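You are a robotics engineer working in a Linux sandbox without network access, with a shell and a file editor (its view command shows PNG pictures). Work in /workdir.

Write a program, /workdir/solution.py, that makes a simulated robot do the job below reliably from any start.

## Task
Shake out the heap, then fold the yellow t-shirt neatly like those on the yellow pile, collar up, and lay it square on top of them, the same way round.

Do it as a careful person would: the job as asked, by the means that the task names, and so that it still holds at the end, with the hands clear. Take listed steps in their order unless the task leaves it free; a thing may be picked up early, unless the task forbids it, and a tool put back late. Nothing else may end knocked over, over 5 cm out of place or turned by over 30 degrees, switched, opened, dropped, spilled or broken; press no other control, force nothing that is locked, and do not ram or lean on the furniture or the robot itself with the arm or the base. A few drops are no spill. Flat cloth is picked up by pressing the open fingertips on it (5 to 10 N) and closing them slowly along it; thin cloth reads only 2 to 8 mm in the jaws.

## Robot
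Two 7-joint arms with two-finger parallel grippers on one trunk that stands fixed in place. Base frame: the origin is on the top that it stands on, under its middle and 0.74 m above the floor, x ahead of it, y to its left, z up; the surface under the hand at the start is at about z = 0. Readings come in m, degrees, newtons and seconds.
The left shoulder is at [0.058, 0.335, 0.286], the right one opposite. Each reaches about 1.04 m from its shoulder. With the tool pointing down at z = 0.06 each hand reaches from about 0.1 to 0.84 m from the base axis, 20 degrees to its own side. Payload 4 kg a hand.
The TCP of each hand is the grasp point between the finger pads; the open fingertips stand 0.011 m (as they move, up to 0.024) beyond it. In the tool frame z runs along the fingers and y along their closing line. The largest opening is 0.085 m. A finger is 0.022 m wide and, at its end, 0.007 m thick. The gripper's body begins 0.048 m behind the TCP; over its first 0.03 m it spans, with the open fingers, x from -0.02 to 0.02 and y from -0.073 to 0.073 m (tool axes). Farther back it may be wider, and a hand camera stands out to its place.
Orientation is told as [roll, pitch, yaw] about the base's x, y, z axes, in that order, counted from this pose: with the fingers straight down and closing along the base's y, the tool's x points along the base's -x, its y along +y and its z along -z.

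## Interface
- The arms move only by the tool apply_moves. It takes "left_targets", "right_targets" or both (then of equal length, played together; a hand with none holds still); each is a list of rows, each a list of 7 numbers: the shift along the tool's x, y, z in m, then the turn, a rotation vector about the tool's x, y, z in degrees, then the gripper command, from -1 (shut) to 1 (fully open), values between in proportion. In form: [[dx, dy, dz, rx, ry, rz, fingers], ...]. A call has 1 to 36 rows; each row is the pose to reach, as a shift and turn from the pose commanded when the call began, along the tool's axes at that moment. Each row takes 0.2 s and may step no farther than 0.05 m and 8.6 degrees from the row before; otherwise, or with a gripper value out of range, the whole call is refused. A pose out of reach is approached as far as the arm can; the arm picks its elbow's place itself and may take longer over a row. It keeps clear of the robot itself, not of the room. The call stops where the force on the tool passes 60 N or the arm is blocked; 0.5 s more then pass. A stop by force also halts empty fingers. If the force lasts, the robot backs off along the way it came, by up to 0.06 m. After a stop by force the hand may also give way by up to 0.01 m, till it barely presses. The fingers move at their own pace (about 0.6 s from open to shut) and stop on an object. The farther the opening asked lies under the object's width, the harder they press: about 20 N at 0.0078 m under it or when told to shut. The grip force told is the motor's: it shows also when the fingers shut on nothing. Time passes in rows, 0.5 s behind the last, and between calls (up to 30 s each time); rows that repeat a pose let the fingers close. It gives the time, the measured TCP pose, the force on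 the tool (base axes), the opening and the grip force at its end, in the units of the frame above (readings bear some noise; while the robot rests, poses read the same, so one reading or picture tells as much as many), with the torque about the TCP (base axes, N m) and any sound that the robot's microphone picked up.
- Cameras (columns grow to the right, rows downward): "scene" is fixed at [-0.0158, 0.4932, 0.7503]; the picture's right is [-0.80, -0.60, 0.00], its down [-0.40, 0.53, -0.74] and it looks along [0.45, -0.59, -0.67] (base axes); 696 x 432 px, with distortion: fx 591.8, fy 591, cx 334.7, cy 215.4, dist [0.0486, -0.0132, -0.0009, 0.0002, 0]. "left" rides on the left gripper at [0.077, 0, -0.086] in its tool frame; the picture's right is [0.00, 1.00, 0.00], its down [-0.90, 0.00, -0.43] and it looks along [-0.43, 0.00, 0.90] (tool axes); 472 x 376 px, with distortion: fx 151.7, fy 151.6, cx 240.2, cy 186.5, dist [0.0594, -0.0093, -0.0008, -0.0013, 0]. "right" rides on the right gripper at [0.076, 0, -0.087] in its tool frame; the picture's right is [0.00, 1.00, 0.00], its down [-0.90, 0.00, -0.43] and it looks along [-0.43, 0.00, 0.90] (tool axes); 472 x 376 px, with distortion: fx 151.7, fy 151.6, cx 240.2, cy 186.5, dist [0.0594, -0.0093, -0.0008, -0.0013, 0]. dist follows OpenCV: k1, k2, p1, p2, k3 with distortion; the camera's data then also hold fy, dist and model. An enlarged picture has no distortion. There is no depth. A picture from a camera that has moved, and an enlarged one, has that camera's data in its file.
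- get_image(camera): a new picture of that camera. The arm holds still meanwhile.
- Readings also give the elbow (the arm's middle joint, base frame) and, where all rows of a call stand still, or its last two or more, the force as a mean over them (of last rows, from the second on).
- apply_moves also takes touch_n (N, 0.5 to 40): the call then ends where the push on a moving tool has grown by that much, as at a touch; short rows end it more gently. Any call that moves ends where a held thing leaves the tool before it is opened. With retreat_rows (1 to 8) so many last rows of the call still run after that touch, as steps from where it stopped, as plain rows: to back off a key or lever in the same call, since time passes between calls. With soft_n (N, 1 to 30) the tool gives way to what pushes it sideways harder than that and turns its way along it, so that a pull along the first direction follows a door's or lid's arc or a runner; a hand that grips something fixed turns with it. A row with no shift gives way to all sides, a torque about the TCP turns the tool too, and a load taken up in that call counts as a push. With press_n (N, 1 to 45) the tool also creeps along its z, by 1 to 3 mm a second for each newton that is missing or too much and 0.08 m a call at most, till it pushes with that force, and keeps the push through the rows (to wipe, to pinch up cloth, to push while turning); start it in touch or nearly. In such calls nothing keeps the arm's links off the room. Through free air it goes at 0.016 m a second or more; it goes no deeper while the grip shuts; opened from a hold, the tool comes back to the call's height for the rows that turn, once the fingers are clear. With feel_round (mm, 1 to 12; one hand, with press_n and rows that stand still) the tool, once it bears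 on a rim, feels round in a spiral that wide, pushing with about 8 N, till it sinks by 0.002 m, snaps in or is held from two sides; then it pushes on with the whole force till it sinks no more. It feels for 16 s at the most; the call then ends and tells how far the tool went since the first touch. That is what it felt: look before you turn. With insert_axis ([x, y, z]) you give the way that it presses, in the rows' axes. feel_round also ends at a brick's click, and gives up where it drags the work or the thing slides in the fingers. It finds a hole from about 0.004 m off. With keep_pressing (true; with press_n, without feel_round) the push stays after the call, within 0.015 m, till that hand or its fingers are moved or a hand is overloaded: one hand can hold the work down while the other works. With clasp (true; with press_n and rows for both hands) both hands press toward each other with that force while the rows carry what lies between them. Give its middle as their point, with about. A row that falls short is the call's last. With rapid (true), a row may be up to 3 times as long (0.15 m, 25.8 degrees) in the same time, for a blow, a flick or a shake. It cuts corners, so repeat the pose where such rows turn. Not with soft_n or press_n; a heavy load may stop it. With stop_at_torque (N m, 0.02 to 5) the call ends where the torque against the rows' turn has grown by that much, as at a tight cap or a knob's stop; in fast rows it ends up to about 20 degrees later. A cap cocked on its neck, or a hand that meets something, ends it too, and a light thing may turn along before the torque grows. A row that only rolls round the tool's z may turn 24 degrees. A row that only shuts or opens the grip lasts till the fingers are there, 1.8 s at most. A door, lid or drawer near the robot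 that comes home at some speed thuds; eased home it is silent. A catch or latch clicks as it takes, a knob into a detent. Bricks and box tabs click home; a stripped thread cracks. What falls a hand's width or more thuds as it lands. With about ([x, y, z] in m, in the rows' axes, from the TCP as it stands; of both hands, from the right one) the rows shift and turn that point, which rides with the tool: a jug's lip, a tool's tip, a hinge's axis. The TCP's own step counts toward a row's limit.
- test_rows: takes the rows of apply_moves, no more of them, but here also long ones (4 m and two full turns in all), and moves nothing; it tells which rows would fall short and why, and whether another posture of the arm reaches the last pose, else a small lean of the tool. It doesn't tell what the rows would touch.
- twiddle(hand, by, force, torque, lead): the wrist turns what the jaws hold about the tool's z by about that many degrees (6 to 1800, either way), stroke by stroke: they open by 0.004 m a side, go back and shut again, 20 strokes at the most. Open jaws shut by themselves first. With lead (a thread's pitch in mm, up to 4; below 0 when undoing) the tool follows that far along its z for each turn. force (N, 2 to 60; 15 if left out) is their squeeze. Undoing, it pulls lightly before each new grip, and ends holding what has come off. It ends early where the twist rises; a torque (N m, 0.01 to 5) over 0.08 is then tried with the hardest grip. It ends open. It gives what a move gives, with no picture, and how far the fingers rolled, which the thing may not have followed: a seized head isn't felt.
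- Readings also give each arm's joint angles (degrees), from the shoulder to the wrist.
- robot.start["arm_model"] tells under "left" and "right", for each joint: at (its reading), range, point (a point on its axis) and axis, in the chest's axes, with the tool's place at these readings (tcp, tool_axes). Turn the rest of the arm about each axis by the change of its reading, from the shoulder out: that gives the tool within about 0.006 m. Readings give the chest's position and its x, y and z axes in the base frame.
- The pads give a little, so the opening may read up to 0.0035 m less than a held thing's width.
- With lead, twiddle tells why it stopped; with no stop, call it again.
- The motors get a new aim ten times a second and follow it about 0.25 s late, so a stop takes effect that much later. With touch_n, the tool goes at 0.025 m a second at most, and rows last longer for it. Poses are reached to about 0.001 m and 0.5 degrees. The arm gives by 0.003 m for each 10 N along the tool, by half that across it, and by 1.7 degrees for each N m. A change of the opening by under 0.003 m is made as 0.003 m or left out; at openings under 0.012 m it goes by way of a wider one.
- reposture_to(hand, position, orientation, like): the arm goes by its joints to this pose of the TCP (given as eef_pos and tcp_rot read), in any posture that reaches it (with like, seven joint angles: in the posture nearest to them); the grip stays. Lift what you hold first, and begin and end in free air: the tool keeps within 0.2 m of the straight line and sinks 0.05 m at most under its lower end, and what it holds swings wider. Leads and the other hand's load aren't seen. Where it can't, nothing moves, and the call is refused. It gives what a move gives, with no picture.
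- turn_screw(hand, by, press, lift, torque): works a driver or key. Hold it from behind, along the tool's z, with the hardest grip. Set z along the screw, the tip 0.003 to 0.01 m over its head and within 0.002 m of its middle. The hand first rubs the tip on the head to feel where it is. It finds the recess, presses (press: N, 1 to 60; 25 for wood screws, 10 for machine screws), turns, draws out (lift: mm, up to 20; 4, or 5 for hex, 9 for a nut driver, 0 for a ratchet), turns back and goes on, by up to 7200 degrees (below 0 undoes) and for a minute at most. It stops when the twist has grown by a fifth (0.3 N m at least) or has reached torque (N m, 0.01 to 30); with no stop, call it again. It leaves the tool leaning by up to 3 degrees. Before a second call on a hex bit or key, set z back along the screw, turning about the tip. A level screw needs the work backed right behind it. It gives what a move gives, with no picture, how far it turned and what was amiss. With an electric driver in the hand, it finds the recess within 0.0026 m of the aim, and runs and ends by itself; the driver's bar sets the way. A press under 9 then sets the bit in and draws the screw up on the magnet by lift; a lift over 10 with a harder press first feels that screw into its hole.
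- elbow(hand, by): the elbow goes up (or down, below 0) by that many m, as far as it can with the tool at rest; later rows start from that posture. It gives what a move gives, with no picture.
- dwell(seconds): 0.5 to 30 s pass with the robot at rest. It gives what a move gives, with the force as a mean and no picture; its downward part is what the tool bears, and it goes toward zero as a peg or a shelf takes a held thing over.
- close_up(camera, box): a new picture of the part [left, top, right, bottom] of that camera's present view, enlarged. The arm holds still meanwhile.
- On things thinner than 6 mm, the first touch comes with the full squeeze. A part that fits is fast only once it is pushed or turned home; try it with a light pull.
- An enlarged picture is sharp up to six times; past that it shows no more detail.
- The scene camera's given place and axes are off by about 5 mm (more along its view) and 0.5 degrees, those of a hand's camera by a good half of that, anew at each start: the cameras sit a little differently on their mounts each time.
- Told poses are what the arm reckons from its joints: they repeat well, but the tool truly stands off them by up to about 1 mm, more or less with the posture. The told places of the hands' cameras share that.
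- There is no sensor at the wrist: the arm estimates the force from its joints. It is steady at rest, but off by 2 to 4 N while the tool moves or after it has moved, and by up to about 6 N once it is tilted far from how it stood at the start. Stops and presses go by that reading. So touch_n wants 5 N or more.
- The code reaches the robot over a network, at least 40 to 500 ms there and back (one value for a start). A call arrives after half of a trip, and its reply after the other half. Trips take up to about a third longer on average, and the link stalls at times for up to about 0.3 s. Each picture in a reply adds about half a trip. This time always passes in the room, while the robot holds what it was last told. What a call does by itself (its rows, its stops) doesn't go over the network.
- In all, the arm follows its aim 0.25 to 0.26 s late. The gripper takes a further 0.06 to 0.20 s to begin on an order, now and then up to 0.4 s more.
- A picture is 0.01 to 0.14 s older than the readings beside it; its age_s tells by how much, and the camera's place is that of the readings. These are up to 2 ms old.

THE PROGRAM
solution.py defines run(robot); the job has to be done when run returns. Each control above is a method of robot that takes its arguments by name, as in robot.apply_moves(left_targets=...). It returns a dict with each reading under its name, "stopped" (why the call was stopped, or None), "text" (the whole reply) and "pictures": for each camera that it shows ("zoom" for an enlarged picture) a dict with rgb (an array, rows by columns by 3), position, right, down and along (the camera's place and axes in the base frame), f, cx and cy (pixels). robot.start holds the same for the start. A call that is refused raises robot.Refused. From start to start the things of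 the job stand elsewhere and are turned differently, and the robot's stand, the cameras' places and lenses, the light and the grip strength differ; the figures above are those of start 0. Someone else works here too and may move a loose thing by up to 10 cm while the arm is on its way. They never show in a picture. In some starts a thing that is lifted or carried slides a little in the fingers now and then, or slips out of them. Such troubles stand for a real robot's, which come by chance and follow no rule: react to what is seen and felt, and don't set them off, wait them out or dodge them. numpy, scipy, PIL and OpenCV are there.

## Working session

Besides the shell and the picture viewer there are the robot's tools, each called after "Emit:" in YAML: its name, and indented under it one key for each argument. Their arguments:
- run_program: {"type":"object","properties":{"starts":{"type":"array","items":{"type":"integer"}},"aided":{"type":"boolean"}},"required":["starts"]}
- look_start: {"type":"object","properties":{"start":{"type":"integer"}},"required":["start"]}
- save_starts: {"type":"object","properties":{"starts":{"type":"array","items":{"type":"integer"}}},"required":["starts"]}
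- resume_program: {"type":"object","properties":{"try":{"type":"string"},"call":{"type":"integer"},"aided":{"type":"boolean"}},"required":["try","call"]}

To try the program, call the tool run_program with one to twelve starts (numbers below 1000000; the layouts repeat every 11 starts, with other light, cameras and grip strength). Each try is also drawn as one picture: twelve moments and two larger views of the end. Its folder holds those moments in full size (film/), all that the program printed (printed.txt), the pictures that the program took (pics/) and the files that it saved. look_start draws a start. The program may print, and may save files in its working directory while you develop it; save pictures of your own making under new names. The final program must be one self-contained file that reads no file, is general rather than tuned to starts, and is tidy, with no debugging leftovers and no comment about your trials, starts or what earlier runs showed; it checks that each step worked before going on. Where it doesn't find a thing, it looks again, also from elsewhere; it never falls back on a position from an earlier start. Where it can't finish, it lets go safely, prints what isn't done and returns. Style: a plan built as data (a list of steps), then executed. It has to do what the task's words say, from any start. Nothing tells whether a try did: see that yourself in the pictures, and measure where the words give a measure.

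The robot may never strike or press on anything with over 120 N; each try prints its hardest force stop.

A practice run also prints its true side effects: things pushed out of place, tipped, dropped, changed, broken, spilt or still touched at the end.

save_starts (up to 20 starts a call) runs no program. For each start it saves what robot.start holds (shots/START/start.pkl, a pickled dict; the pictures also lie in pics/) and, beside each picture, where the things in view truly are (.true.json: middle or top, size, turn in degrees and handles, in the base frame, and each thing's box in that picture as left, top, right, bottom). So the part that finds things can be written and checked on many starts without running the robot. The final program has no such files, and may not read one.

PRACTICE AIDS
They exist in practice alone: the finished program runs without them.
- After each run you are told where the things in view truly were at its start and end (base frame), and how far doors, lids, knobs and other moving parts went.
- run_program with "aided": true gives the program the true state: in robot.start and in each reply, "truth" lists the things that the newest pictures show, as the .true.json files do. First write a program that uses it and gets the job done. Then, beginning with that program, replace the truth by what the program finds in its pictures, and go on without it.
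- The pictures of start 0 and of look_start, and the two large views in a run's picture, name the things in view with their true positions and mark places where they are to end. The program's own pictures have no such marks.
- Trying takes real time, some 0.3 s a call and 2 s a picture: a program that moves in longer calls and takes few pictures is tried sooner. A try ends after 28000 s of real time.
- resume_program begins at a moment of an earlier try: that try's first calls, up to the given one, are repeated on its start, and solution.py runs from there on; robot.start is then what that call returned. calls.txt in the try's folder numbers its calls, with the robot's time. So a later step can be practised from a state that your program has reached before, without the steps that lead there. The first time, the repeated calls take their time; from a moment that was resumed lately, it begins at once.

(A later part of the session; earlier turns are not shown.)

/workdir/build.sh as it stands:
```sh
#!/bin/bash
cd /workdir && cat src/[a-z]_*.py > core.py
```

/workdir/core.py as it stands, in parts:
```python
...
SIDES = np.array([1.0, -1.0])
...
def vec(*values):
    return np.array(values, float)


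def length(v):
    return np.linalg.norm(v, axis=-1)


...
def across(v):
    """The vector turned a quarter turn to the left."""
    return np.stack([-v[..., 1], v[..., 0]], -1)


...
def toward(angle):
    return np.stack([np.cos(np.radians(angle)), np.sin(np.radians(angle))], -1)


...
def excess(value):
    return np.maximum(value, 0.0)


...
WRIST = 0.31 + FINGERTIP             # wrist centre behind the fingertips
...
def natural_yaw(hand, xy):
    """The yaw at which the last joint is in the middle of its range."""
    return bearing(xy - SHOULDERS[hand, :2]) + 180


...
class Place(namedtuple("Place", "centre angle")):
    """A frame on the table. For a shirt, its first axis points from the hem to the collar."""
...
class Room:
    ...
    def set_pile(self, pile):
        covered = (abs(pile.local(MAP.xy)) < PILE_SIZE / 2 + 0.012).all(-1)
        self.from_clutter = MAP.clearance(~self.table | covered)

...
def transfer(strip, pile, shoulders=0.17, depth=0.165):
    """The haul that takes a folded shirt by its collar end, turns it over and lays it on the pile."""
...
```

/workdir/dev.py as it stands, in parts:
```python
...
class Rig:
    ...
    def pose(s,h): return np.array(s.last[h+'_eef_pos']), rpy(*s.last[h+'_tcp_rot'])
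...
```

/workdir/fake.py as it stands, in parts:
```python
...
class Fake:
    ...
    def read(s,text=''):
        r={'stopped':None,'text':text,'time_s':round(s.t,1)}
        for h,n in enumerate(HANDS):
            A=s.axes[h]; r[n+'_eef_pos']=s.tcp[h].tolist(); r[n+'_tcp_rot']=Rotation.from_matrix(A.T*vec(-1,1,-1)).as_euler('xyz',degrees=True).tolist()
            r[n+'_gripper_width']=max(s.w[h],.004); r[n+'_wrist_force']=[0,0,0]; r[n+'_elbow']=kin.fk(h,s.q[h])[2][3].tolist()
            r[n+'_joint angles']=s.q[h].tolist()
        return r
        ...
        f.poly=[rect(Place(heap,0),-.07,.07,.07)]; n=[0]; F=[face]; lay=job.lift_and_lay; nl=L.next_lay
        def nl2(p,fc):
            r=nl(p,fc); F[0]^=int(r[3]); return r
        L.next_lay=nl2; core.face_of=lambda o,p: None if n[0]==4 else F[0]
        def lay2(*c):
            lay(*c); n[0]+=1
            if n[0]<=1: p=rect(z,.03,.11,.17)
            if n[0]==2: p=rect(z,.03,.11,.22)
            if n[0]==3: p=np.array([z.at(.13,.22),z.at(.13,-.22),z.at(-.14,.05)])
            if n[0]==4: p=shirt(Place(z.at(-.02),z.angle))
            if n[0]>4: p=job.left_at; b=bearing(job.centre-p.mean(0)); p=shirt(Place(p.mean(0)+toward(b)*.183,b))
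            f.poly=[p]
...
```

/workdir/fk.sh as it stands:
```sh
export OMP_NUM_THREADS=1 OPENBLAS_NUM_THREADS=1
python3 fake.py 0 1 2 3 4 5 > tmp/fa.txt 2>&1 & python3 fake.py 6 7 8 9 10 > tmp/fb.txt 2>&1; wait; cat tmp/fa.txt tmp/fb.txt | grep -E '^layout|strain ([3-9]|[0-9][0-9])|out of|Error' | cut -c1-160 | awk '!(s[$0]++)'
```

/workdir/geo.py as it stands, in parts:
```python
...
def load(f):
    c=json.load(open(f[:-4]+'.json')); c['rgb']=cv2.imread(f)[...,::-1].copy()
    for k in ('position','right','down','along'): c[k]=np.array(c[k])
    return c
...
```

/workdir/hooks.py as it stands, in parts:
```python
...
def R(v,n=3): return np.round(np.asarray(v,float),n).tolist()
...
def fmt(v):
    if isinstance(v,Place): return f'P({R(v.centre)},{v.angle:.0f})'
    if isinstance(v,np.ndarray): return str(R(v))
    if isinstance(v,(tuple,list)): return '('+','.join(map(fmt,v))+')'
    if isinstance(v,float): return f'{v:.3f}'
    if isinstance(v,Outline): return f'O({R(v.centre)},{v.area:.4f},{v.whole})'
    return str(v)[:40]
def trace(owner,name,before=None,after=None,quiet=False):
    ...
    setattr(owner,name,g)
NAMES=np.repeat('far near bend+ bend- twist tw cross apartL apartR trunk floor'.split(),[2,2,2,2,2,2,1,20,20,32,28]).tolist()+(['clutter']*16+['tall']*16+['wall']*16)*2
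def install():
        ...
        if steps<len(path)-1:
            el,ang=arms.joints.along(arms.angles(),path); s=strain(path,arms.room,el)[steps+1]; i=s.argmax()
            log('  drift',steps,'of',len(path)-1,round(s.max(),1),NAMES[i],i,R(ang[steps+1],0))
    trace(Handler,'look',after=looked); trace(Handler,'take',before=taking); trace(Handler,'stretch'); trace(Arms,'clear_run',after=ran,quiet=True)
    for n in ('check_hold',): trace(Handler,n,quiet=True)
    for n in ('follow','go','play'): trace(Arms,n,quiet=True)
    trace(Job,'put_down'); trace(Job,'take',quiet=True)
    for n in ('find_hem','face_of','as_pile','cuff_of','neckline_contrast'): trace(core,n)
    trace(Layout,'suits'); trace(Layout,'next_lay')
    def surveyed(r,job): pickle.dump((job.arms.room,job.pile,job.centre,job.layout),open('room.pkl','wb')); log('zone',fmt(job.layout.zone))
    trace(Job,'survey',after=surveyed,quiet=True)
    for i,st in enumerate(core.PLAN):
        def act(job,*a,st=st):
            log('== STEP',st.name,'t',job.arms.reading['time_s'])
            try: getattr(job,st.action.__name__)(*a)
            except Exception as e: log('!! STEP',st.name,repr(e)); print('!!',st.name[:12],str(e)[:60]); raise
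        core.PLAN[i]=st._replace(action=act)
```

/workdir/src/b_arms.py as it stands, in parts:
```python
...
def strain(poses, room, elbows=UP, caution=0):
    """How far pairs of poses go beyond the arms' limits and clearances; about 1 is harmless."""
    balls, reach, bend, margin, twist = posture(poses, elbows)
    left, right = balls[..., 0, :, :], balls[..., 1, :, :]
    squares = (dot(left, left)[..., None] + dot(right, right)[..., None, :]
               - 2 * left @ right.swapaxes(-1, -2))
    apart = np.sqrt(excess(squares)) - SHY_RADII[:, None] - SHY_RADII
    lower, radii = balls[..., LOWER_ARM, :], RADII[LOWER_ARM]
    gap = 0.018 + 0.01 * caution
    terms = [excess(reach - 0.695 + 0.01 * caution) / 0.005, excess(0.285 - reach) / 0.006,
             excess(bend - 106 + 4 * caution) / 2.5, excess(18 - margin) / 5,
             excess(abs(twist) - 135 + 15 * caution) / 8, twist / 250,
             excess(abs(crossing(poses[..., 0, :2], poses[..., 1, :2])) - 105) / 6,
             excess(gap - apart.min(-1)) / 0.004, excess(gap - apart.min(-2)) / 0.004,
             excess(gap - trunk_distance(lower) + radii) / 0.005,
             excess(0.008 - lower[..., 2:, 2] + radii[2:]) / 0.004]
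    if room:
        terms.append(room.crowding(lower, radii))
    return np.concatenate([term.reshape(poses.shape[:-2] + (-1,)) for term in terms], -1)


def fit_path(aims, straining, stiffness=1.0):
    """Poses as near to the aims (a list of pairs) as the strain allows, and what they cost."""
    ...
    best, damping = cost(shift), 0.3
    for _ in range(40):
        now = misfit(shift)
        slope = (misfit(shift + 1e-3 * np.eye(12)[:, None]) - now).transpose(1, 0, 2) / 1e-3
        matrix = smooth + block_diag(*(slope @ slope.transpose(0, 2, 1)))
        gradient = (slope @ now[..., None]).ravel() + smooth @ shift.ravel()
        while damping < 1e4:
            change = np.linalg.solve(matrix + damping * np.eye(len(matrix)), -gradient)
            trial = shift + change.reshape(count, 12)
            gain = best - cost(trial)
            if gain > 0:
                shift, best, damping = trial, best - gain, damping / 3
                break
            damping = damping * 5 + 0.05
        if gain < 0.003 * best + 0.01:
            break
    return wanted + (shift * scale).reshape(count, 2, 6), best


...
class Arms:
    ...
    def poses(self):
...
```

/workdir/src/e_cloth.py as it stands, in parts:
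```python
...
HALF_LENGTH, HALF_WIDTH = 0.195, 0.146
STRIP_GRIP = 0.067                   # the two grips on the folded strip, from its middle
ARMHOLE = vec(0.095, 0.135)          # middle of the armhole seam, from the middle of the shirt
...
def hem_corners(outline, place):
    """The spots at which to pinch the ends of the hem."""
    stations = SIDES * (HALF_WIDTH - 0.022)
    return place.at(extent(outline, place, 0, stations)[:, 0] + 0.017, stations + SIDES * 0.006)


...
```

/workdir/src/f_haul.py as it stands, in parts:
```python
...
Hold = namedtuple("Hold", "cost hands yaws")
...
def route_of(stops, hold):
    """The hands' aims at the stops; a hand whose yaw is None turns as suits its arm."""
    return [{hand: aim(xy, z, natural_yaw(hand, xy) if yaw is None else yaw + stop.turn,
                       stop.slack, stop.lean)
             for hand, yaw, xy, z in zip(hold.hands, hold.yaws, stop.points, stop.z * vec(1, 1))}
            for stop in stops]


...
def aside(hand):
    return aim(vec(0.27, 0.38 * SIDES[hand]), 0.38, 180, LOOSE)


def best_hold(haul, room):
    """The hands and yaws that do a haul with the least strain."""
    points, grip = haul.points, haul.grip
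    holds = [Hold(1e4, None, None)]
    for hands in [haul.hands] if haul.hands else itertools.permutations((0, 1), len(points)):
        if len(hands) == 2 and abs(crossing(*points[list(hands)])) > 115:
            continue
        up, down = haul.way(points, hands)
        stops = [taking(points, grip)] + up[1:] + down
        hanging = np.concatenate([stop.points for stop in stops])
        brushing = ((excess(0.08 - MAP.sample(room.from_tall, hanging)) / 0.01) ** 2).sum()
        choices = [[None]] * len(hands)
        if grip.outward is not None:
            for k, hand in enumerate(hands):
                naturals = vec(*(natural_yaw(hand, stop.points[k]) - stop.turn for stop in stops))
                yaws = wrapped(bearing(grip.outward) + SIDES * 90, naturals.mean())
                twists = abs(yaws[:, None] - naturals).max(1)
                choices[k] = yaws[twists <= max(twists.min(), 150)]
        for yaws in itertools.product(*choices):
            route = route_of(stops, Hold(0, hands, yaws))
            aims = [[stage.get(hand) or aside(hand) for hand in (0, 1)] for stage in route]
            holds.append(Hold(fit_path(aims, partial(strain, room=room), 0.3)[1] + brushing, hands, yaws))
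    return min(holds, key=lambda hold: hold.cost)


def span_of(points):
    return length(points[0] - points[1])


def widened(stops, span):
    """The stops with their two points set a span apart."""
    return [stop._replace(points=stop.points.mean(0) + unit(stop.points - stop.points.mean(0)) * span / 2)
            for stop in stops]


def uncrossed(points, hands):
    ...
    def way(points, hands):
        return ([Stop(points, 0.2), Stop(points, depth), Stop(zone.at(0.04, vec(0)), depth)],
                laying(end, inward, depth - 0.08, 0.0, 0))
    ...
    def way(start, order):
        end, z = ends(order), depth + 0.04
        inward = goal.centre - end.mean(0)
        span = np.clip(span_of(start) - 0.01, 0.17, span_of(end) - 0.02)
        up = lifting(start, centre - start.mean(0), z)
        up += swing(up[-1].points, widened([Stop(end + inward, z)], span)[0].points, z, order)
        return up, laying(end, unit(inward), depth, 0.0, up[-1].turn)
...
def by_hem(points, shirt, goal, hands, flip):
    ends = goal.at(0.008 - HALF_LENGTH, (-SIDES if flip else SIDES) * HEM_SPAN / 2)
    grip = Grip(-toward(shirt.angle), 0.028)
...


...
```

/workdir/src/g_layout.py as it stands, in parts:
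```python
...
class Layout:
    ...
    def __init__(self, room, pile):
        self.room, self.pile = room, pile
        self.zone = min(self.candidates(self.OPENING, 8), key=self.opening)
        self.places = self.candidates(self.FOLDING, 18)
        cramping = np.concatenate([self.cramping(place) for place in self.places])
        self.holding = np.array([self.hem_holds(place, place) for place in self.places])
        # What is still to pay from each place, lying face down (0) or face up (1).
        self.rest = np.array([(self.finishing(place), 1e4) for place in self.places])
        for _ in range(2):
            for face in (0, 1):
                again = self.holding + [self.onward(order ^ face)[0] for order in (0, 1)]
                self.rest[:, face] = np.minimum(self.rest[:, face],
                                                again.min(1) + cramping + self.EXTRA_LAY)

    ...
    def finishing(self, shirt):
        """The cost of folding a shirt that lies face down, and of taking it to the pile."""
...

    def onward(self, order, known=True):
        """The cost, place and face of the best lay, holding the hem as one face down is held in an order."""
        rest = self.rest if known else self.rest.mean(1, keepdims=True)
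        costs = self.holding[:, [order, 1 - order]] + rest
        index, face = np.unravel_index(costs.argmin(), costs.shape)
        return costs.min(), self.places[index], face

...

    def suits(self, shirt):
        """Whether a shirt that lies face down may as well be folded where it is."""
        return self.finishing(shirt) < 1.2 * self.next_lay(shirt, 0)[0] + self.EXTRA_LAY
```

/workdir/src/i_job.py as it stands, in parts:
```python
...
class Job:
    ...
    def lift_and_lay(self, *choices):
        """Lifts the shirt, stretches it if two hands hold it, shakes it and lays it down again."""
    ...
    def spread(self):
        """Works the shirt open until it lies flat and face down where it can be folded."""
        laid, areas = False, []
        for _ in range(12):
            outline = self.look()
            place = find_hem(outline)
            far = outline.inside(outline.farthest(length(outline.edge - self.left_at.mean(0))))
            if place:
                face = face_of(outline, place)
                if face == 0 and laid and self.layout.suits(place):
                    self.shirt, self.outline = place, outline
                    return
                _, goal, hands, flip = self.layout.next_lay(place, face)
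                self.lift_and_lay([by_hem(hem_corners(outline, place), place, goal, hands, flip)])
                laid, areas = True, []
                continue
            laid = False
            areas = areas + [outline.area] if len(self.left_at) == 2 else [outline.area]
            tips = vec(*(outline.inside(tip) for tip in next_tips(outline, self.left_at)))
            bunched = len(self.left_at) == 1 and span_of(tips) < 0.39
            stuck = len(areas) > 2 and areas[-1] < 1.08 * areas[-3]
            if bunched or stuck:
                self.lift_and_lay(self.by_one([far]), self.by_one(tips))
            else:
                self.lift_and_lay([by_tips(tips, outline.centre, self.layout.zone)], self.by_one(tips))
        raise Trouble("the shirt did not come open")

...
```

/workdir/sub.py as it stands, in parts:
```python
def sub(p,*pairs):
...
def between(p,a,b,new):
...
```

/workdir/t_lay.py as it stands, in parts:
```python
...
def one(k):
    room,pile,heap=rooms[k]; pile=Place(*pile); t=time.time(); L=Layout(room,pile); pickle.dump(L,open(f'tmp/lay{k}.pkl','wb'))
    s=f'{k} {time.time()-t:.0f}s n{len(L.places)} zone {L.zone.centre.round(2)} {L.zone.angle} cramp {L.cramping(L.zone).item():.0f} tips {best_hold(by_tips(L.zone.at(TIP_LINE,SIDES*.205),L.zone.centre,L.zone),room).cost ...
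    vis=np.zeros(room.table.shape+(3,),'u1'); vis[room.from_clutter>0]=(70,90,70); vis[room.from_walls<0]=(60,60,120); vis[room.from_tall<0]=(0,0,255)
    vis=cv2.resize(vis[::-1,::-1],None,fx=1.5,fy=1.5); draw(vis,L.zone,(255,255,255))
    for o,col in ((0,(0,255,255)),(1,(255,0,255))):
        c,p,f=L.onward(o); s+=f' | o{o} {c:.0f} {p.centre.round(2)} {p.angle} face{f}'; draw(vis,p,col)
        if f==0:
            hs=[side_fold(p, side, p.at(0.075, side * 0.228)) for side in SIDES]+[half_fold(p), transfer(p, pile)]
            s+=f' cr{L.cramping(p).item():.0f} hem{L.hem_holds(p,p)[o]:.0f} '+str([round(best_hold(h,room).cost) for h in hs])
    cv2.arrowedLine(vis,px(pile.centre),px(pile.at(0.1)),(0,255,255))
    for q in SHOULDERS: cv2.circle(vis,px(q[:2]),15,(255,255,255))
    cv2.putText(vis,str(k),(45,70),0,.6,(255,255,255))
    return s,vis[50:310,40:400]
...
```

```bash
cd /workdir; cat sub.py; cat > tmp/ed.py <<'EOF'
from sub import *
sub('src/b_arms.py',
 ("""             excess(0.008 - lower[..., 2:, 2] + radii[2:]) / 0.004]""",
  """             excess(0.008 - lower[..., 2:, 2] + radii[2:]) / 0.004,
             excess(length(poses[..., 4:]) - 80) / 2]"""),
 ("""            trial = shift + change.reshape(count, 12)
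""","""            trial = shift + change.reshape(count, 12) / max(1, abs(change).max() / 1.2)
"""),
 ("""        if gain < 0.003 * best + 0.01:
            break""","""        if gain < 0.002 * best + 0.01:
            break"""))
sub('src/e_cloth.py',("STRIP_GRIP = 0.067 ","STRIP_GRIP = 0.072 "))
between('src/f_haul.py',"        for yaws in itertools.product(*choices):","def span_of",
'''        for yaws in itertools.product(*choices):
            if not cameras_meet(points, yaws):
                route = route_of(stops, Hold(0, hands, yaws))
                aims = [[stage.get(hand) or aside(hand) for hand in (0, 1)] for stage in route]
                path, cost = fit_path(aims, partial(strain, room=room), 0.3)
                holds.append(Hold(cost + brushing + (8 * excess(strain(path, room).max() - 2)) ** 2,
                                  hands, yaws))
    return min(holds, key=lambda hold: hold.cost)


def cameras_meet(points, yaws):
    """Whether two hands near one another have their cameras on the sides that face each other."""
    return (None not in yaws and len(points) == 2 and span_of(points) < 0.2
            and (toward(vec(*yaws)) @ (points[0] - points[1]) * SIDES > 0).all())


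''')
sub('hooks.py',("'far near bend+ bend- twist tw cross apartL apartR trunk floor'.split(),[2,2,2,2,2,2,1,20,20,32,28]","'far near bend+ bend- twist tw cross apartL apartR trunk floor lean'.split(),[2,2,2,2,2,2,1,20,20,32,28,2]"))
between('src/g_layout.py',"    def onward(self","    def suits",
'''    def onward(self, order, rest):
        """The costs of a lay in each place with each face, holding the hem as one face down is held in an order."""
        return self.holding[:, [order, 1 - order]] + rest

    def next_lay(self, points, shirt, face):
        """The cost and haul of the best lay by the hem's ends. The face may be unknown (None)."""
        rest = self.rest if face is not None else self.rest.mean(1, keepdims=True) * vec(1, 1)
        choices = []
        for order in (0, 1):
            costs = self.onward(order ^ (face or 0), rest)
            for index, new_face in zip(*np.unravel_index(costs.argsort(None)[:5], costs.shape)):
                haul = by_hem(points, shirt, self.places[index], (order, 1 - order), new_face != (face or 0))
                choices.append((best_hold(haul, self.room).cost + rest[index, new_face], haul))
        return min(choices, key=lambda choice: choice[0])

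''')
s=open('src/g_layout.py').read()
i=s.index("    def suits")
s=s[:i].rstrip()+"\n\n"
s=s.replace("again = self.holding + [self.onward(order ^ face)[0] for order in (0, 1)]","again = self.holding + [self.onward(order ^ face, self.rest).min() for order in (0, 1)]")
open('src/g_layout.py','w').write(s)
sub('src/i_job.py',
 ("""                if face == 0 and laid and self.layout.suits(place):
                    self.shirt, self.outline = place, outline
                    return
                _, goal, hands, flip = self.layout.next_lay(place, face)
                self.lift_and_lay([by_hem(hem_corners(outline, place), place, goal, hands, flip)])
""","""                cost, haul = self.layout.next_lay(hem_corners(outline, place), place, face)
                if face == 0 and laid:
                    if self.layout.finishing(place) < 1.2 * cost + patience:
                        self.shirt, self.outline = place, outline
                        return
                    patience *= 5
                self.lift_and_lay([haul])
"""),("laid, areas = False, []\n        for","laid, areas, patience = False, [], 30\n        for"))
sub('hooks.py',("trace(Layout,'suits'); trace(Layout,'next_lay')","trace(Layout,'next_lay')"),
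 ("    if isinstance(v,np.ndarray): return","    if isinstance(v,Haul): return 'Haul'+str(v.hands)+'->'+str(R(v.way(v.points,v.hands or (0,1)[:len(v.points)])[1][-1].points,2))\n    if isinstance(v,np.ndarray): return"))
sub('fake.py',("""        def nl2(p,fc):
            r=nl(p,fc); F[0]^=int(r[3]); return r
        L.next_lay=nl2; core""","""        core"""),
 ("""        def lay2(*c):
            lay(*c); n[0]+=1""","""        def lay2(*c):
            h=c[0][0]
            if h.grip.outward is not None:
                d=h.way(h.points,h.hands)[1]; e=d[-1].points; inw=d[0].points.mean(0)-e.mean(0)
                F[0]^=int(np.sign(across(-h.grip.outward)@(h.points[0]-h.points[1]))!=np.sign(across(inw)@(e[0]-e[1])))
            lay(*c); n[0]+=1"""))
sub('t_lay.py',("c,p,f=L.onward(o);","cs=L.onward(o,L.rest); i,f=np.unravel_index(cs.argmin(),cs.shape); c,p=cs.min(),L.places[i];"))
EOF
PYTHONPATH=. python3 tmp/ed.py && ./build.sh && export OMP_NUM_THREADS=1 OPENBLAS_NUM_THREADS=1 && time python3 t_lay.py && time bash fk.sh
```

```text
def sub(p,*pairs):
    s=open(p).read()
    for a,b in pairs:
        assert s.count(a)==1,(p,a,s.count(a)); s=s.replace(a,b)
    open(p,'w').write(s)
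def between(p,a,b,new):
    s=open(p).read(); i=s.index(a); j=s.index(b,i) if b else len(s); open(p,'w').write(s[:i]+new+s[j:])
0 18s n18 zone [ 0.48 -0.02] 30 cramp 7 tips 6 | o0 79 [0.53 0.02] 270 face0 cr4 hem7 [53, 2, 10, 4] | o1 79 [ 0.51 -0.06] 180 face0 cr8 hem14 [26, 14, 10, 20]
1 21s n18 zone [0.37 0.18] 135 cramp 11 tips 2 | o0 176 [0.39 0.16] 60 face0 cr23 hem12 [13, 9, 39, 86] | o1 106 [0.34 0.18] 150 face0 cr26 hem15 [2, 11, 28, 23]
2 19s n18 zone [0.47 0.16] 315 cramp 0 tips 2 | o0 33 [0.49 0.12] 105 face0 cr0 hem20 [3, 1, 4, 6] | o1 23 [0.49 0.12] 105 face0 cr0 hem10 [3, 1, 4, 6]
3 17s n18 zone [0.49 0.14] 300 cramp 0 tips 3 | o0 89 [0.45 0.09] 270 face0 cr1 hem11 [4, 2, 8, 10000] | o1 35 [0.48 0.07] 135 face0 cr2 hem12 [2, 13, 4, 3]
4 16s n18 zone [ 0.47 -0.01] 180 cramp 0 tips 5 | o0 9164 [0.48 0.03] 345 face0 cr0 hem8 [16, 2, 8, 9138] | o1 9200 [0.46 0.03] 270 face0 cr0 hem15 [2, 1, 6, 10000]
5 18s n18 zone [0.46 0.37] 345 cramp 0 tips 6 | o0 118 [0.52 0.02] 270 face0 cr4 hem7 [39, 4, 9, 10000] | o1 71 [ 0.49 -0.07] 180 face0 cr3 hem8 [19, 9, 9, 33]
6 20s n18 zone [ 0.39 -0.09] 120 cramp 42 tips 2 | o0 224 [ 0.3 -0.1] 270 face0 cr47 hem32 [5, 694, 31, 94] | o1 75 [ 0.35 -0.09] 210 face0 cr18 hem2 [31, 4, 14, 31]
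7 21s n18 zone [ 0.36 -0.02] 195 cramp 8 tips 7 | o0 66 [ 0.3  -0.06] 255 face0 cr8 hem9 [3, 6, 8, 35] | o1 59 [ 0.35 -0.05] 120 face0 cr11 hem7 [3, 6, 7, 26]
8 20s n18 zone [ 0.43 -0.05] 285 cramp 5 tips 7 | o0 162 [ 0.3  -0.05] 75 face0 cr28 hem83 [209, 10, 8, 15] | o1 57 [ 0.36 -0.04] 120 face0 cr23 hem7 [3, 6, 9, 10]
9 20s n18 zone [0.34 0.21] 135 cramp 0 tips 2 | o0 128 [0.42 0.24] 105 face0 cr0 hem21 [15, 4, 17, 72] | o1 124 [0.43 0.26] 165 face0 cr0 hem7 [15, 61, 9, 33]
10 21s n18 zone [ 0.25 -0.1 ] 240 cramp 30 tips 7 | o0 84 [ 0.25 -0.07] 255 face0 cr15 hem9 [3, 49, 17, 29] | o1 89 [ 0.25 -0.07] 255 face0 cr15 hem15 [3, 49, 17, 29]
layout 0 face 0 t 256 lays 6 ok
layout 0 face 1 t 234 lays 6 Trouble('the cloth lies where the hands cannot take it')
layout 1 face 0 t 243 lays 5 ok
layout 1 face 1 t 168 lays 5 Trouble('the arms found no way')
  strain 5.3 floor 85 at 13 of 14 [[0.18, 0.31, 0.01, 128.79, 53.47, 36.54], [0.24, 0.05, 0.01, 287.41, 30.1, 8.56]]
  strain 5.6 floor 85 at 19 of 20 [[0.18, 0.31, 0.01, 128.5, 54.86, 36.6], [0.24, 0.05, 0.01, 279.53, 16.77, 7.08]]
  strain 5.9 floor 85 at 24 of 25 [[0.18, 0.31, 0.01, 127.66, 56.22, 36.88], [0.24, 0.05, 0.01, 291.41, 30.02, 8.51]]
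layout 2 face 0 t 255 lays 6 ok
layout 2 face 1 t 224 lays 5 ok
layout 3 face 0 t 274 lays 6 ok
layout 3 face 1 t 269 lays 6 ok
layout 4 face 0 t 230 lays 6 Trouble('the cloth lies where the hands cannot take it')
layout 4 face 1 t 201 lays 5 Trouble('the cloth lies where the hands cannot take it')
layout 5 face 0 t 257 lays 6 ok
layout 5 face 1 t 248 lays 6 ok
layout 6 face 0 t 255 lays 6 ok
layout 6 face 1 t 254 lays 6 ok
layout 7 face 0 t 218 lays 5 ok
layout 7 face 1 t 245 lays 6 ok
layout 8 face 0 t 260 lays 6 ok
layout 8 face 1 t 271 lays 6 ok
  strain 3.4 clutter 115 at 9 of 10 [[0.11, 0.08, 0.01, 68.14, 1.05, 4.0], [0.12, -0.19, 0.01, 255.13, -5.71, -20.68]]
layout 9 face 0 t 228 lays 5 ok
layout 9 face 1 t 264 lays 6 ok
layout 10 face 0 t 245 lays 5 ok
layout 10 face 1 t 339 lays 6 ok
real	2m4.912s
user	3m38.418s
sys	0m0.306s

real	2m36.121s
user	4m39.602s
sys	0m1.781s
```

```bash
cd /workdir; cat > tmp/dbg.py <<'EOF'
import sys,pickle; sys.path.insert(0,'/workdir')
from core import *
import core,hooks
from hooks import R,NAMES
rooms=pickle.load(open('tmp/rooms.pkl','rb'))
def show(haul,room):
    fit=core.fit_path
    def f(aims,st,s=1.):
        p,c=fit(aims,st,s); z=strain(p,room); k,i=np.unravel_index(z.argmax(),z.shape)
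        print('  yaws',R([a.pose[3] for a in aims[0]],0),'cost',round(c),'max',round(z.max(),1),NAMES[i],i,'at',k,len(p),R(p[k],2),'per stop',R((z**2).sum(1),0)); return p,c
    core.fit_path=f; print(best_hold(haul,room)); core.fit_path=fit
if __name__=='__main__':
  for k,c,a in ((4,(.47,-.01),180),(4,(.46,.03),270),(4,(.46,.03),120),(0,(.51,-.06),180),(1,(.34,.18),150)):
    room,pile,heap=rooms[k]; pile=Place(*pile); room.set_pile(pile); print(k,c,a,pile)
    show(transfer(Place(vec(*c),a),pile),room)
EOF
python3 tmp/dbg.py
```

```text
4 (0.47, -0.01) 180 Place(centre=array([0.17449975, 0.15443191]), angle=3.814075469970703)
Hold(cost=10000.0, hands=None, yaws=None)
4 (0.46, 0.03) 270 Place(centre=array([0.17449975, 0.15443191]), angle=3.814075469970703)
Hold(cost=10000.0, hands=None, yaws=None)
4 (0.46, 0.03) 120 Place(centre=array([0.17449975, 0.15443191]), angle=3.814075469970703)
  yaws [30.0, 210.0] cost 3319 max 12.4 apartL 26 at 5 9 [[0.09, 0.08, 0.25, 97.47, -84.25, 5.38], [0.07, 0.22, 0.25, 297.69, -79.63, -18.92]] per stop [23.0, 2.0, 21.0, 216.0, 528.0, 1079.0, 655.0, 245.0, 212.0]
Hold(cost=10000.0, hands=None, yaws=None)
0 (0.51, -0.06) 180 Place(centre=array([0.25443798, 0.15985875]), angle=7.943488597869873)
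  yaws [270.0, 270.0] cost 14 max 2.3 bend- 6 at 0 7 [[0.36, 0.01, 0.02, 262.36, 16.62, -8.49], [0.36, -0.13, 0.02, 268.94, 17.25, -1.65]] per stop [10.0, 0.0, 0.0, 0.0, 0.0, 0.0, 0.0]
Hold(cost=np.float64(19.76096433671158), hands=(1, 0), yaws=(np.float64(270.0), np.float64(270.0)))
1 (0.34, 0.18) 150 Place(centre=array([0.24539426, 0.48860431]), angle=-29.054603576660156)
  yaws [240.0, 240.0] cost 23 max 0.7 near 2 at 0 7 [[0.25, 0.32, 0.02, 224.39, -7.73, -32.3], [0.17, 0.19, 0.02, 239.03, 17.53, -4.15]] per stop [1.0, 0.0, 0.0, 0.0, 0.0, 0.0, 0.0]
Hold(cost=np.float64(23.321027988740777), hands=(1, 0), yaws=(np.float64(240.0), np.float64(240.0)))
```

```bash
cd /workdir; cat > tmp/ed.py <<'EOF'
from sub import *
sub('src/f_haul.py',
("""                naturals = vec(*(natural_yaw(hand, stop.points[k]) - stop.turn for stop in stops))
""","""                naturals = vec(*(natural_yaw(hand, stop.points[k] - WRIST * np.sin(np.radians(stop.lean)))
                                 - stop.turn for stop in stops))
"""),("max(twists.min(), 150)","max(twists.min(), 165)"))
EOF
PYTHONPATH=. python3 tmp/ed.py && ./build.sh && export OMP_NUM_THREADS=1 OPENBLAS_NUM_THREADS=1 && python3 tmp/dbg.py; time python3 t_lay.py && time bash fk.sh
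```

```text
4 (0.47, -0.01) 180 Place(centre=array([0.17449975, 0.15443191]), angle=3.814075469970703)
  yaws [270.0, 270.0] cost 17 max 2.5 bend- 6 at 0 7 [[0.32, 0.06, 0.02, 265.75, 16.81, -4.86], [0.32, -0.08, 0.02, 273.01, 17.48, 1.97]] per stop [13.0, 0.0, 0.0, 0.0, 0.0, 0.0, 0.0]
  yaws [270.0, 90.0] cost 15 max 2.0 bend- 6 at 0 7 [[0.32, 0.06, 0.02, 263.24, 17.86, -3.35], [0.32, -0.08, 0.02, 95.41, 18.45, 1.5]] per stop [11.0, 0.0, 0.0, 0.0, 0.0, 0.0, 0.0]
  yaws [90.0, 90.0] cost 17 max 2.4 bend- 7 at 0 7 [[0.32, 0.06, 0.02, 85.2, 16.95, -3.74], [0.32, -0.08, 0.02, 92.53, 17.2, 3.14]] per stop [14.0, 0.0, 0.0, 0.0, 0.0, 0.0, 0.0]
Hold(cost=np.float64(15.220020025777364), hands=(1, 0), yaws=(np.float64(90.0), np.float64(270.0)))
4 (0.46, 0.03) 270 Place(centre=array([0.17449975, 0.15443191]), angle=3.814075469970703)
  yaws [180.0, 180.0] cost 3 max 0.3 tw 10 at 0 9 [[0.39, -0.12, 0.02, 178.93, 3.49, 17.94], [0.53, -0.12, 0.02, 181.94, -5.12, 17.84]] per stop [0.0, 0.0, 0.0, 0.0, 0.0, 0.0, 0.0, 0.0, 0.0]
Hold(cost=np.float64(3.3906045050650673), hands=(1, 0), yaws=(np.float64(180.0), np.float64(180.0)))
4 (0.46, 0.03) 120 Place(centre=array([0.17449975, 0.15443191]), angle=3.814075469970703)
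  yaws [210.0, 210.0] cost 3679 max 13.5 apartL 26 at 5 9 [[0.09, 0.08, 0.26, 242.17, -78.14, 9.22], [0.07, 0.22, 0.25, 286.63, -70.19, -19.39]] per stop [30.0, 3.0, 27.0, 238.0, 535.0, 1156.0, 671.0, 423.0, 261.0]
  yaws [30.0, 210.0] cost 3319 max 12.4 apartL 26 at 5 9 [[0.09, 0.08, 0.25, 97.47, -84.25, 5.38], [0.07, 0.22, 0.25, 297.69, -79.63, -18.92]] per stop [23.0, 2.0, 21.0, 216.0, 528.0, 1079.0, 655.0, 245.0, 212.0]
  yaws [210.0, 210.0] cost 2 max 0.4 tw 10 at 5 9 [[0.07, 0.22, 0.25, 274.66, -50.32, -7.32], [0.08, 0.08, 0.26, 270.42, -49.84, 2.63]] per stop [0.0, 0.0, 0.0, 0.0, 0.0, 0.0, 0.0, 0.0, 0.0]
Hold(cost=np.float64(2.391735132877122), hands=(1, 0), yaws=(np.float64(210.0), np.float64(210.0)))
0 (0.51, -0.06) 180 Place(centre=array([0.25443798, 0.15985875]), angle=7.943488597869873)
  yaws [270.0, 270.0] cost 14 max 2.3 bend- 6 at 0 7 [[0.36, 0.01, 0.02, 262.36, 16.62, -8.49], [0.36, -0.13, 0.02, 268.94, 17.25, -1.65]] per stop [10.0, 0.0, 0.0, 0.0, 0.0, 0.0, 0.0]
  yaws [270.0, 90.0] cost 13 max 1.7 bend- 6 at 0 7 [[0.36, 0.01, 0.02, 259.36, 16.96, -6.85], [0.36, -0.13, 0.02, 93.03, 18.41, -2.51]] per stop [7.0, 0.0, 0.0, 0.0, 0.0, 0.0, 0.0]
  yaws [90.0, 90.0] cost 14 max 2.2 bend- 7 at 0 7 [[0.36, 0.01, 0.02, 82.26, 16.85, -7.13], [0.36, -0.13, 0.02, 89.94, 16.85, -0.14]] per stop [9.0, 0.0, 0.0, 0.0, 0.0, 0.0, 0.0]
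Hold(cost=np.float64(12.680029731194296), hands=(1, 0), yaws=(np.float64(90.0), np.float64(270.0)))
1 (0.34, 0.18) 150 Place(centre=array([0.24539426, 0.48860431]), angle=-29.054603576660156)
  yaws [240.0, 240.0] cost 23 max 0.7 near 2 at 0 7 [[0.25, 0.32, 0.02, 224.39, -7.73, -32.3], [0.17, 0.19, 0.02, 239.03, 17.53, -4.15]] per stop [1.0, 0.0, 0.0, 0.0, 0.0, 0.0, 0.0]
Hold(cost=np.float64(23.321027988740777), hands=(1, 0), yaws=(np.float64(240.0), np.float64(240.0)))
0 19s n18 zone [ 0.48 -0.02] 30 cramp 7 tips 6 | o0 79 [0.53 0.02] 270 face0 cr4 hem7 [53, 2, 10, 4] | o1 42 [ 0.46 -0.03] 240 face0 cr10 hem17 [2, 1, 7, 6]
1 20s n18 zone [0.37 0.18] 135 cramp 11 tips 2 | o0 176 [0.39 0.16] 60 face0 cr23 hem12 [13, 9, 39, 86] | o1 106 [0.34 0.18] 150 face0 cr26 hem15 [2, 11, 28, 23]
2 18s n18 zone [0.47 0.16] 315 cramp 0 tips 2 | o0 33 [0.49 0.12] 105 face0 cr0 hem20 [3, 1, 4, 6] | o1 23 [0.49 0.12] 105 face0 cr0 hem10 [3, 1, 4, 6]
3 16s n18 zone [0.49 0.14] 300 cramp 0 tips 3 | o0 89 [0.45 0.09] 270 face0 cr1 hem11 [4, 2, 8, 10000] | o1 35 [0.48 0.07] 135 face0 cr2 hem12 [2, 13, 4, 3]
4 17s n18 zone [ 0.47 -0.01] 180 cramp 0 tips 5 | o0 19 [0.46 0.03] 270 face0 cr0 hem7 [2, 1, 6, 3] | o1 14 [ 0.4  -0.05] 240 face0 cr0 hem4 [3, 1, 3, 3]
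5 19s n18 zone [0.46 0.37] 345 cramp 0 tips 6 | o0 32 [0.52 0.02] 270 face0 cr4 hem7 [39, 4, 9, 4] | o1 27 [ 0.43 -0.06] 240 face0 cr11 hem4 [2, 1, 4, 5]
6 20s n18 zone [ 0.39 -0.09] 120 cramp 42 tips 2 | o0 224 [ 0.3 -0.1] 270 face0 cr47 hem32 [5, 694, 31, 94] | o1 75 [ 0.35 -0.09] 210 face0 cr18 hem2 [31, 4, 14, 31]
7 19s n18 zone [ 0.36 -0.02] 195 cramp 8 tips 7 | o0 66 [ 0.3  -0.06] 255 face0 cr8 hem9 [3, 6, 8, 35] | o1 59 [ 0.35 -0.05] 120 face0 cr11 hem7 [3, 6, 7, 26]
8 21s n18 zone [ 0.43 -0.05] 285 cramp 5 tips 7 | o0 151 [ 0.3  -0.05] 75 face0 cr28 hem72 [120, 10, 8, 15] | o1 57 [ 0.36 -0.04] 120 face0 cr23 hem7 [3, 6, 9, 10]
9 20s n18 zone [0.34 0.21] 135 cramp 0 tips 2 | o0 128 [0.42 0.24] 105 face0 cr0 hem21 [15, 4, 17, 72] | o1 124 [0.43 0.26] 165 face0 cr0 hem7 [15, 61, 9, 33]
10 18s n18 zone [ 0.25 -0.1 ] 240 cramp 30 tips 7 | o0 84 [ 0.25 -0.07] 255 face0 cr15 hem9 [3, 49, 17, 29] | o1 89 [ 0.25 -0.07] 255 face0 cr15 hem15 [3, 49, 17, 29]
layout 0 face 0 t 286 lays 7 ok
layout 0 face 1 t 220 lays 5 ok
layout 1 face 0 t 243 lays 5 ok
layout 1 face 1 t 168 lays 5 Trouble('the arms found no way')
  strain 5.3 floor 85 at 13 of 14 [[0.18, 0.31, 0.01, 128.79, 53.47, 36.54], [0.24, 0.05, 0.01, 287.41, 30.1, 8.56]]
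  strain 5.6 floor 85 at 19 of 20 [[0.18, 0.31, 0.01, 128.5, 54.86, 36.6], [0.24, 0.05, 0.01, 279.53, 16.77, 7.08]]
  strain 5.9 floor 85 at 24 of 25 [[0.18, 0.31, 0.01, 127.66, 56.22, 36.88], [0.24, 0.05, 0.01, 291.41, 30.02, 8.51]]
layout 2 face 0 t 255 lays 6 ok
layout 2 face 1 t 224 lays 5 ok
layout 3 face 0 t 274 lays 6 ok
layout 3 face 1 t 269 lays 6 ok
layout 4 face 0 t 217 lays 5 ok
layout 4 face 1 t 265 lays 6 ok
layout 5 face 0 t 221 lays 5 ok
layout 5 face 1 t 252 lays 6 ok
layout 6 face 0 t 255 lays 6 ok
layout 6 face 1 t 254 lays 6 ok
layout 7 face 0 t 218 lays 5 ok
layout 7 face 1 t 245 lays 6 ok
layout 8 face 0 t 260 lays 6 ok
layout 8 face 1 t 271 lays 6 ok
  strain 3.1 clutter 116 at 9 of 10 [[0.11, 0.08, 0.01, 241.81, 0.08, 3.55], [0.12, -0.19, 0.01, 255.13, -5.71, -20.68]]
layout 9 face 0 t 228 lays 5 ok
layout 9 face 1 t 258 lays 6 ok
  strain 3.0 tall 189 at 13 of 14 [[0.44, 0.04, 0.02, 187.85, 21.31, 19.44], [0.56, 0.11, 0.02, 202.88, -2.42, 13.66]]
  strain 3.1 tall 189 at 18 of 19 [[0.44, 0.04, 0.02, 181.88, 23.13, 16.8], [0.56, 0.11, 0.02, 203.13, -3.49, 13.69]]
  strain 3.1 tall 190 at 0 of 20 [[0.44, 0.05, 0.01, 181.88, 23.13, 16.8], [0.56, 0.12, 0.01, 203.13, -3.49, 13.69]]
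layout 10 face 0 t 245 lays 5 ok
layout 10 face 1 t 317 lays 6 ok
real	2m2.805s
user	3m33.686s
sys	0m0.196s

real	2m33.779s
user	4m38.729s
sys	0m1.762s
```

```bash
cd /workdir; grep -vE '^  #' tmp/fake_1_1.txt | tail -22 | cut -c1-200; python3 - <<'EOF'
import sys; sys.path.insert(0,'tmp')
from dbg import *
room,pile,heap=rooms[1]; L=pickle.load(open('tmp/lay1.pkl','rb'))
for p,h,r in zip(L.places,L.holding,L.rest): print(R(p.centre,2),p.angle,R(h,0),R(r,0))
EOF
```

```text
> next_lay [[0.418, -0.052], [0.602, 0.132]] P([0.384, 0.165],-225) None 
< next_lay (171.192,Haul(1, 0)->[[0.43, -0.03], [0.57, 0.21]])
> take [[0.418, -0.052], [0.602, 0.132]] ([0.707, -0.707],0.028,0,0.000,0.600,7) (11.002,(1,0),(225.015,225.015)) 
  drift 3 of 11 0.2 tw 10 [[11.0, 19.0, -22.0, 77.0, 6.0, 86.0, -47.0], [102.0, -21.0, 66.0, 111.0, 20.0, 78.0, -23.0]]
  drift 0 of 8 0.2 tw 10 [[11.0, 19.0, -22.0, 77.0, 6.0, 86.0, -47.0], [102.0, -21.0, 66.0, 111.0, 20.0, 78.0, -23.0]]
< take [[0.422, -0.056], [0.606, 0.128]]
> stretch 0.275 
< stretch 0.267
> look [0.32, 0.192] 0.290 0.005 P([0.245, 0.489],-29) 
< look O([0.342, 0.178],0.1238,True)
< find_hem P([0.344, 0.178],-210)
> next_lay [[0.432, -0.024], [0.563, 0.201]] P([0.344, 0.178],-210) 1 
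< next_lay (174.054,Haul(1, 0)->[[0.24, 0.05], [0.17, 0.31]])
> take [[0.432, -0.024], [0.563, 0.201]] ([0.864, -0.504],0.028,0,0.000,0.600,7) (34.526,(1,0),(239.740,59.740)) 
  strain 1.6 clutter 163 at 11 of 12 [[0.58, 0.19, 0.0, 59.97, 0.12, 0.21], [0.44, -0.03, 0.01, 231.84, 8.49, 8.37]]
< take [[0.437, -0.027], [0.568, 0.198]]
> stretch 0.275 
< stretch 0.267
  strain 5.3 floor 85 at 13 of 14 [[0.18, 0.31, 0.01, 128.79, 53.47, 36.54], [0.24, 0.05, 0.01, 287.41, 30.1, 8.56]]
  strain 5.6 floor 85 at 19 of 20 [[0.18, 0.31, 0.01, 128.5, 54.86, 36.6], [0.24, 0.05, 0.01, 279.53, 16.77, 7.08]]
  strain 5.9 floor 85 at 24 of 25 [[0.18, 0.31, 0.01, 127.66, 56.22, 36.88], [0.24, 0.05, 0.01, 291.41, 30.02, 8.51]]
! go Trouble('the arms found no way')
[0.38, 0.17] 210 [10000.0, 24.0] [149.0, 219.0]
[0.33, 0.16] 225 [10000.0, 20.0] [149.0, 219.0]
[0.45, 0.21] 45 [14.0, 10000.0] [201.0, 133.0]
[0.39, 0.16] 60 [12.0, 10000.0] [164.0, 152.0]
[0.46, 0.26] 120 [391.0, 20.0] [150.0, 221.0]
[0.36, 0.19] 135 [10000.0, 6.0] [139.0, 209.0]
[0.45, 0.26] 30 [24.0, 10000.0] [199.0, 143.0]
[0.35, 0.16] 75 [6.0, 10000.0] [209.0, 138.0]
[0.48, 0.23] 180 [10000.0, 88.0] [209.0, 280.0]
[0.44, 0.23] 300 [14.0, 98.0] [218.0, 147.0]
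[0.44, 0.28] 240 [10000.0, 137.0] [263.0, 334.0]
[0.34, 0.18] 150 [10000.0, 15.0] [90.0, 230.0]
[0.51, 0.28] 105 [125.0, 544.0] [318.0, 247.0]
[0.46, 0.19] 195 [10000.0, 199.0] [338.0, 409.0]
[0.39, 0.23] 15 [48.0, 10000.0] [140.0, 173.0]
[0.49, 0.28] 165 [10000.0, 82.0] [205.0, 276.0]
[0.3, 0.14] 90 [28.0, 343.0] [241.0, 170.0]
[0.31, 0.16] 255 [10000.0, 189.0] [348.0, 419.0]
```

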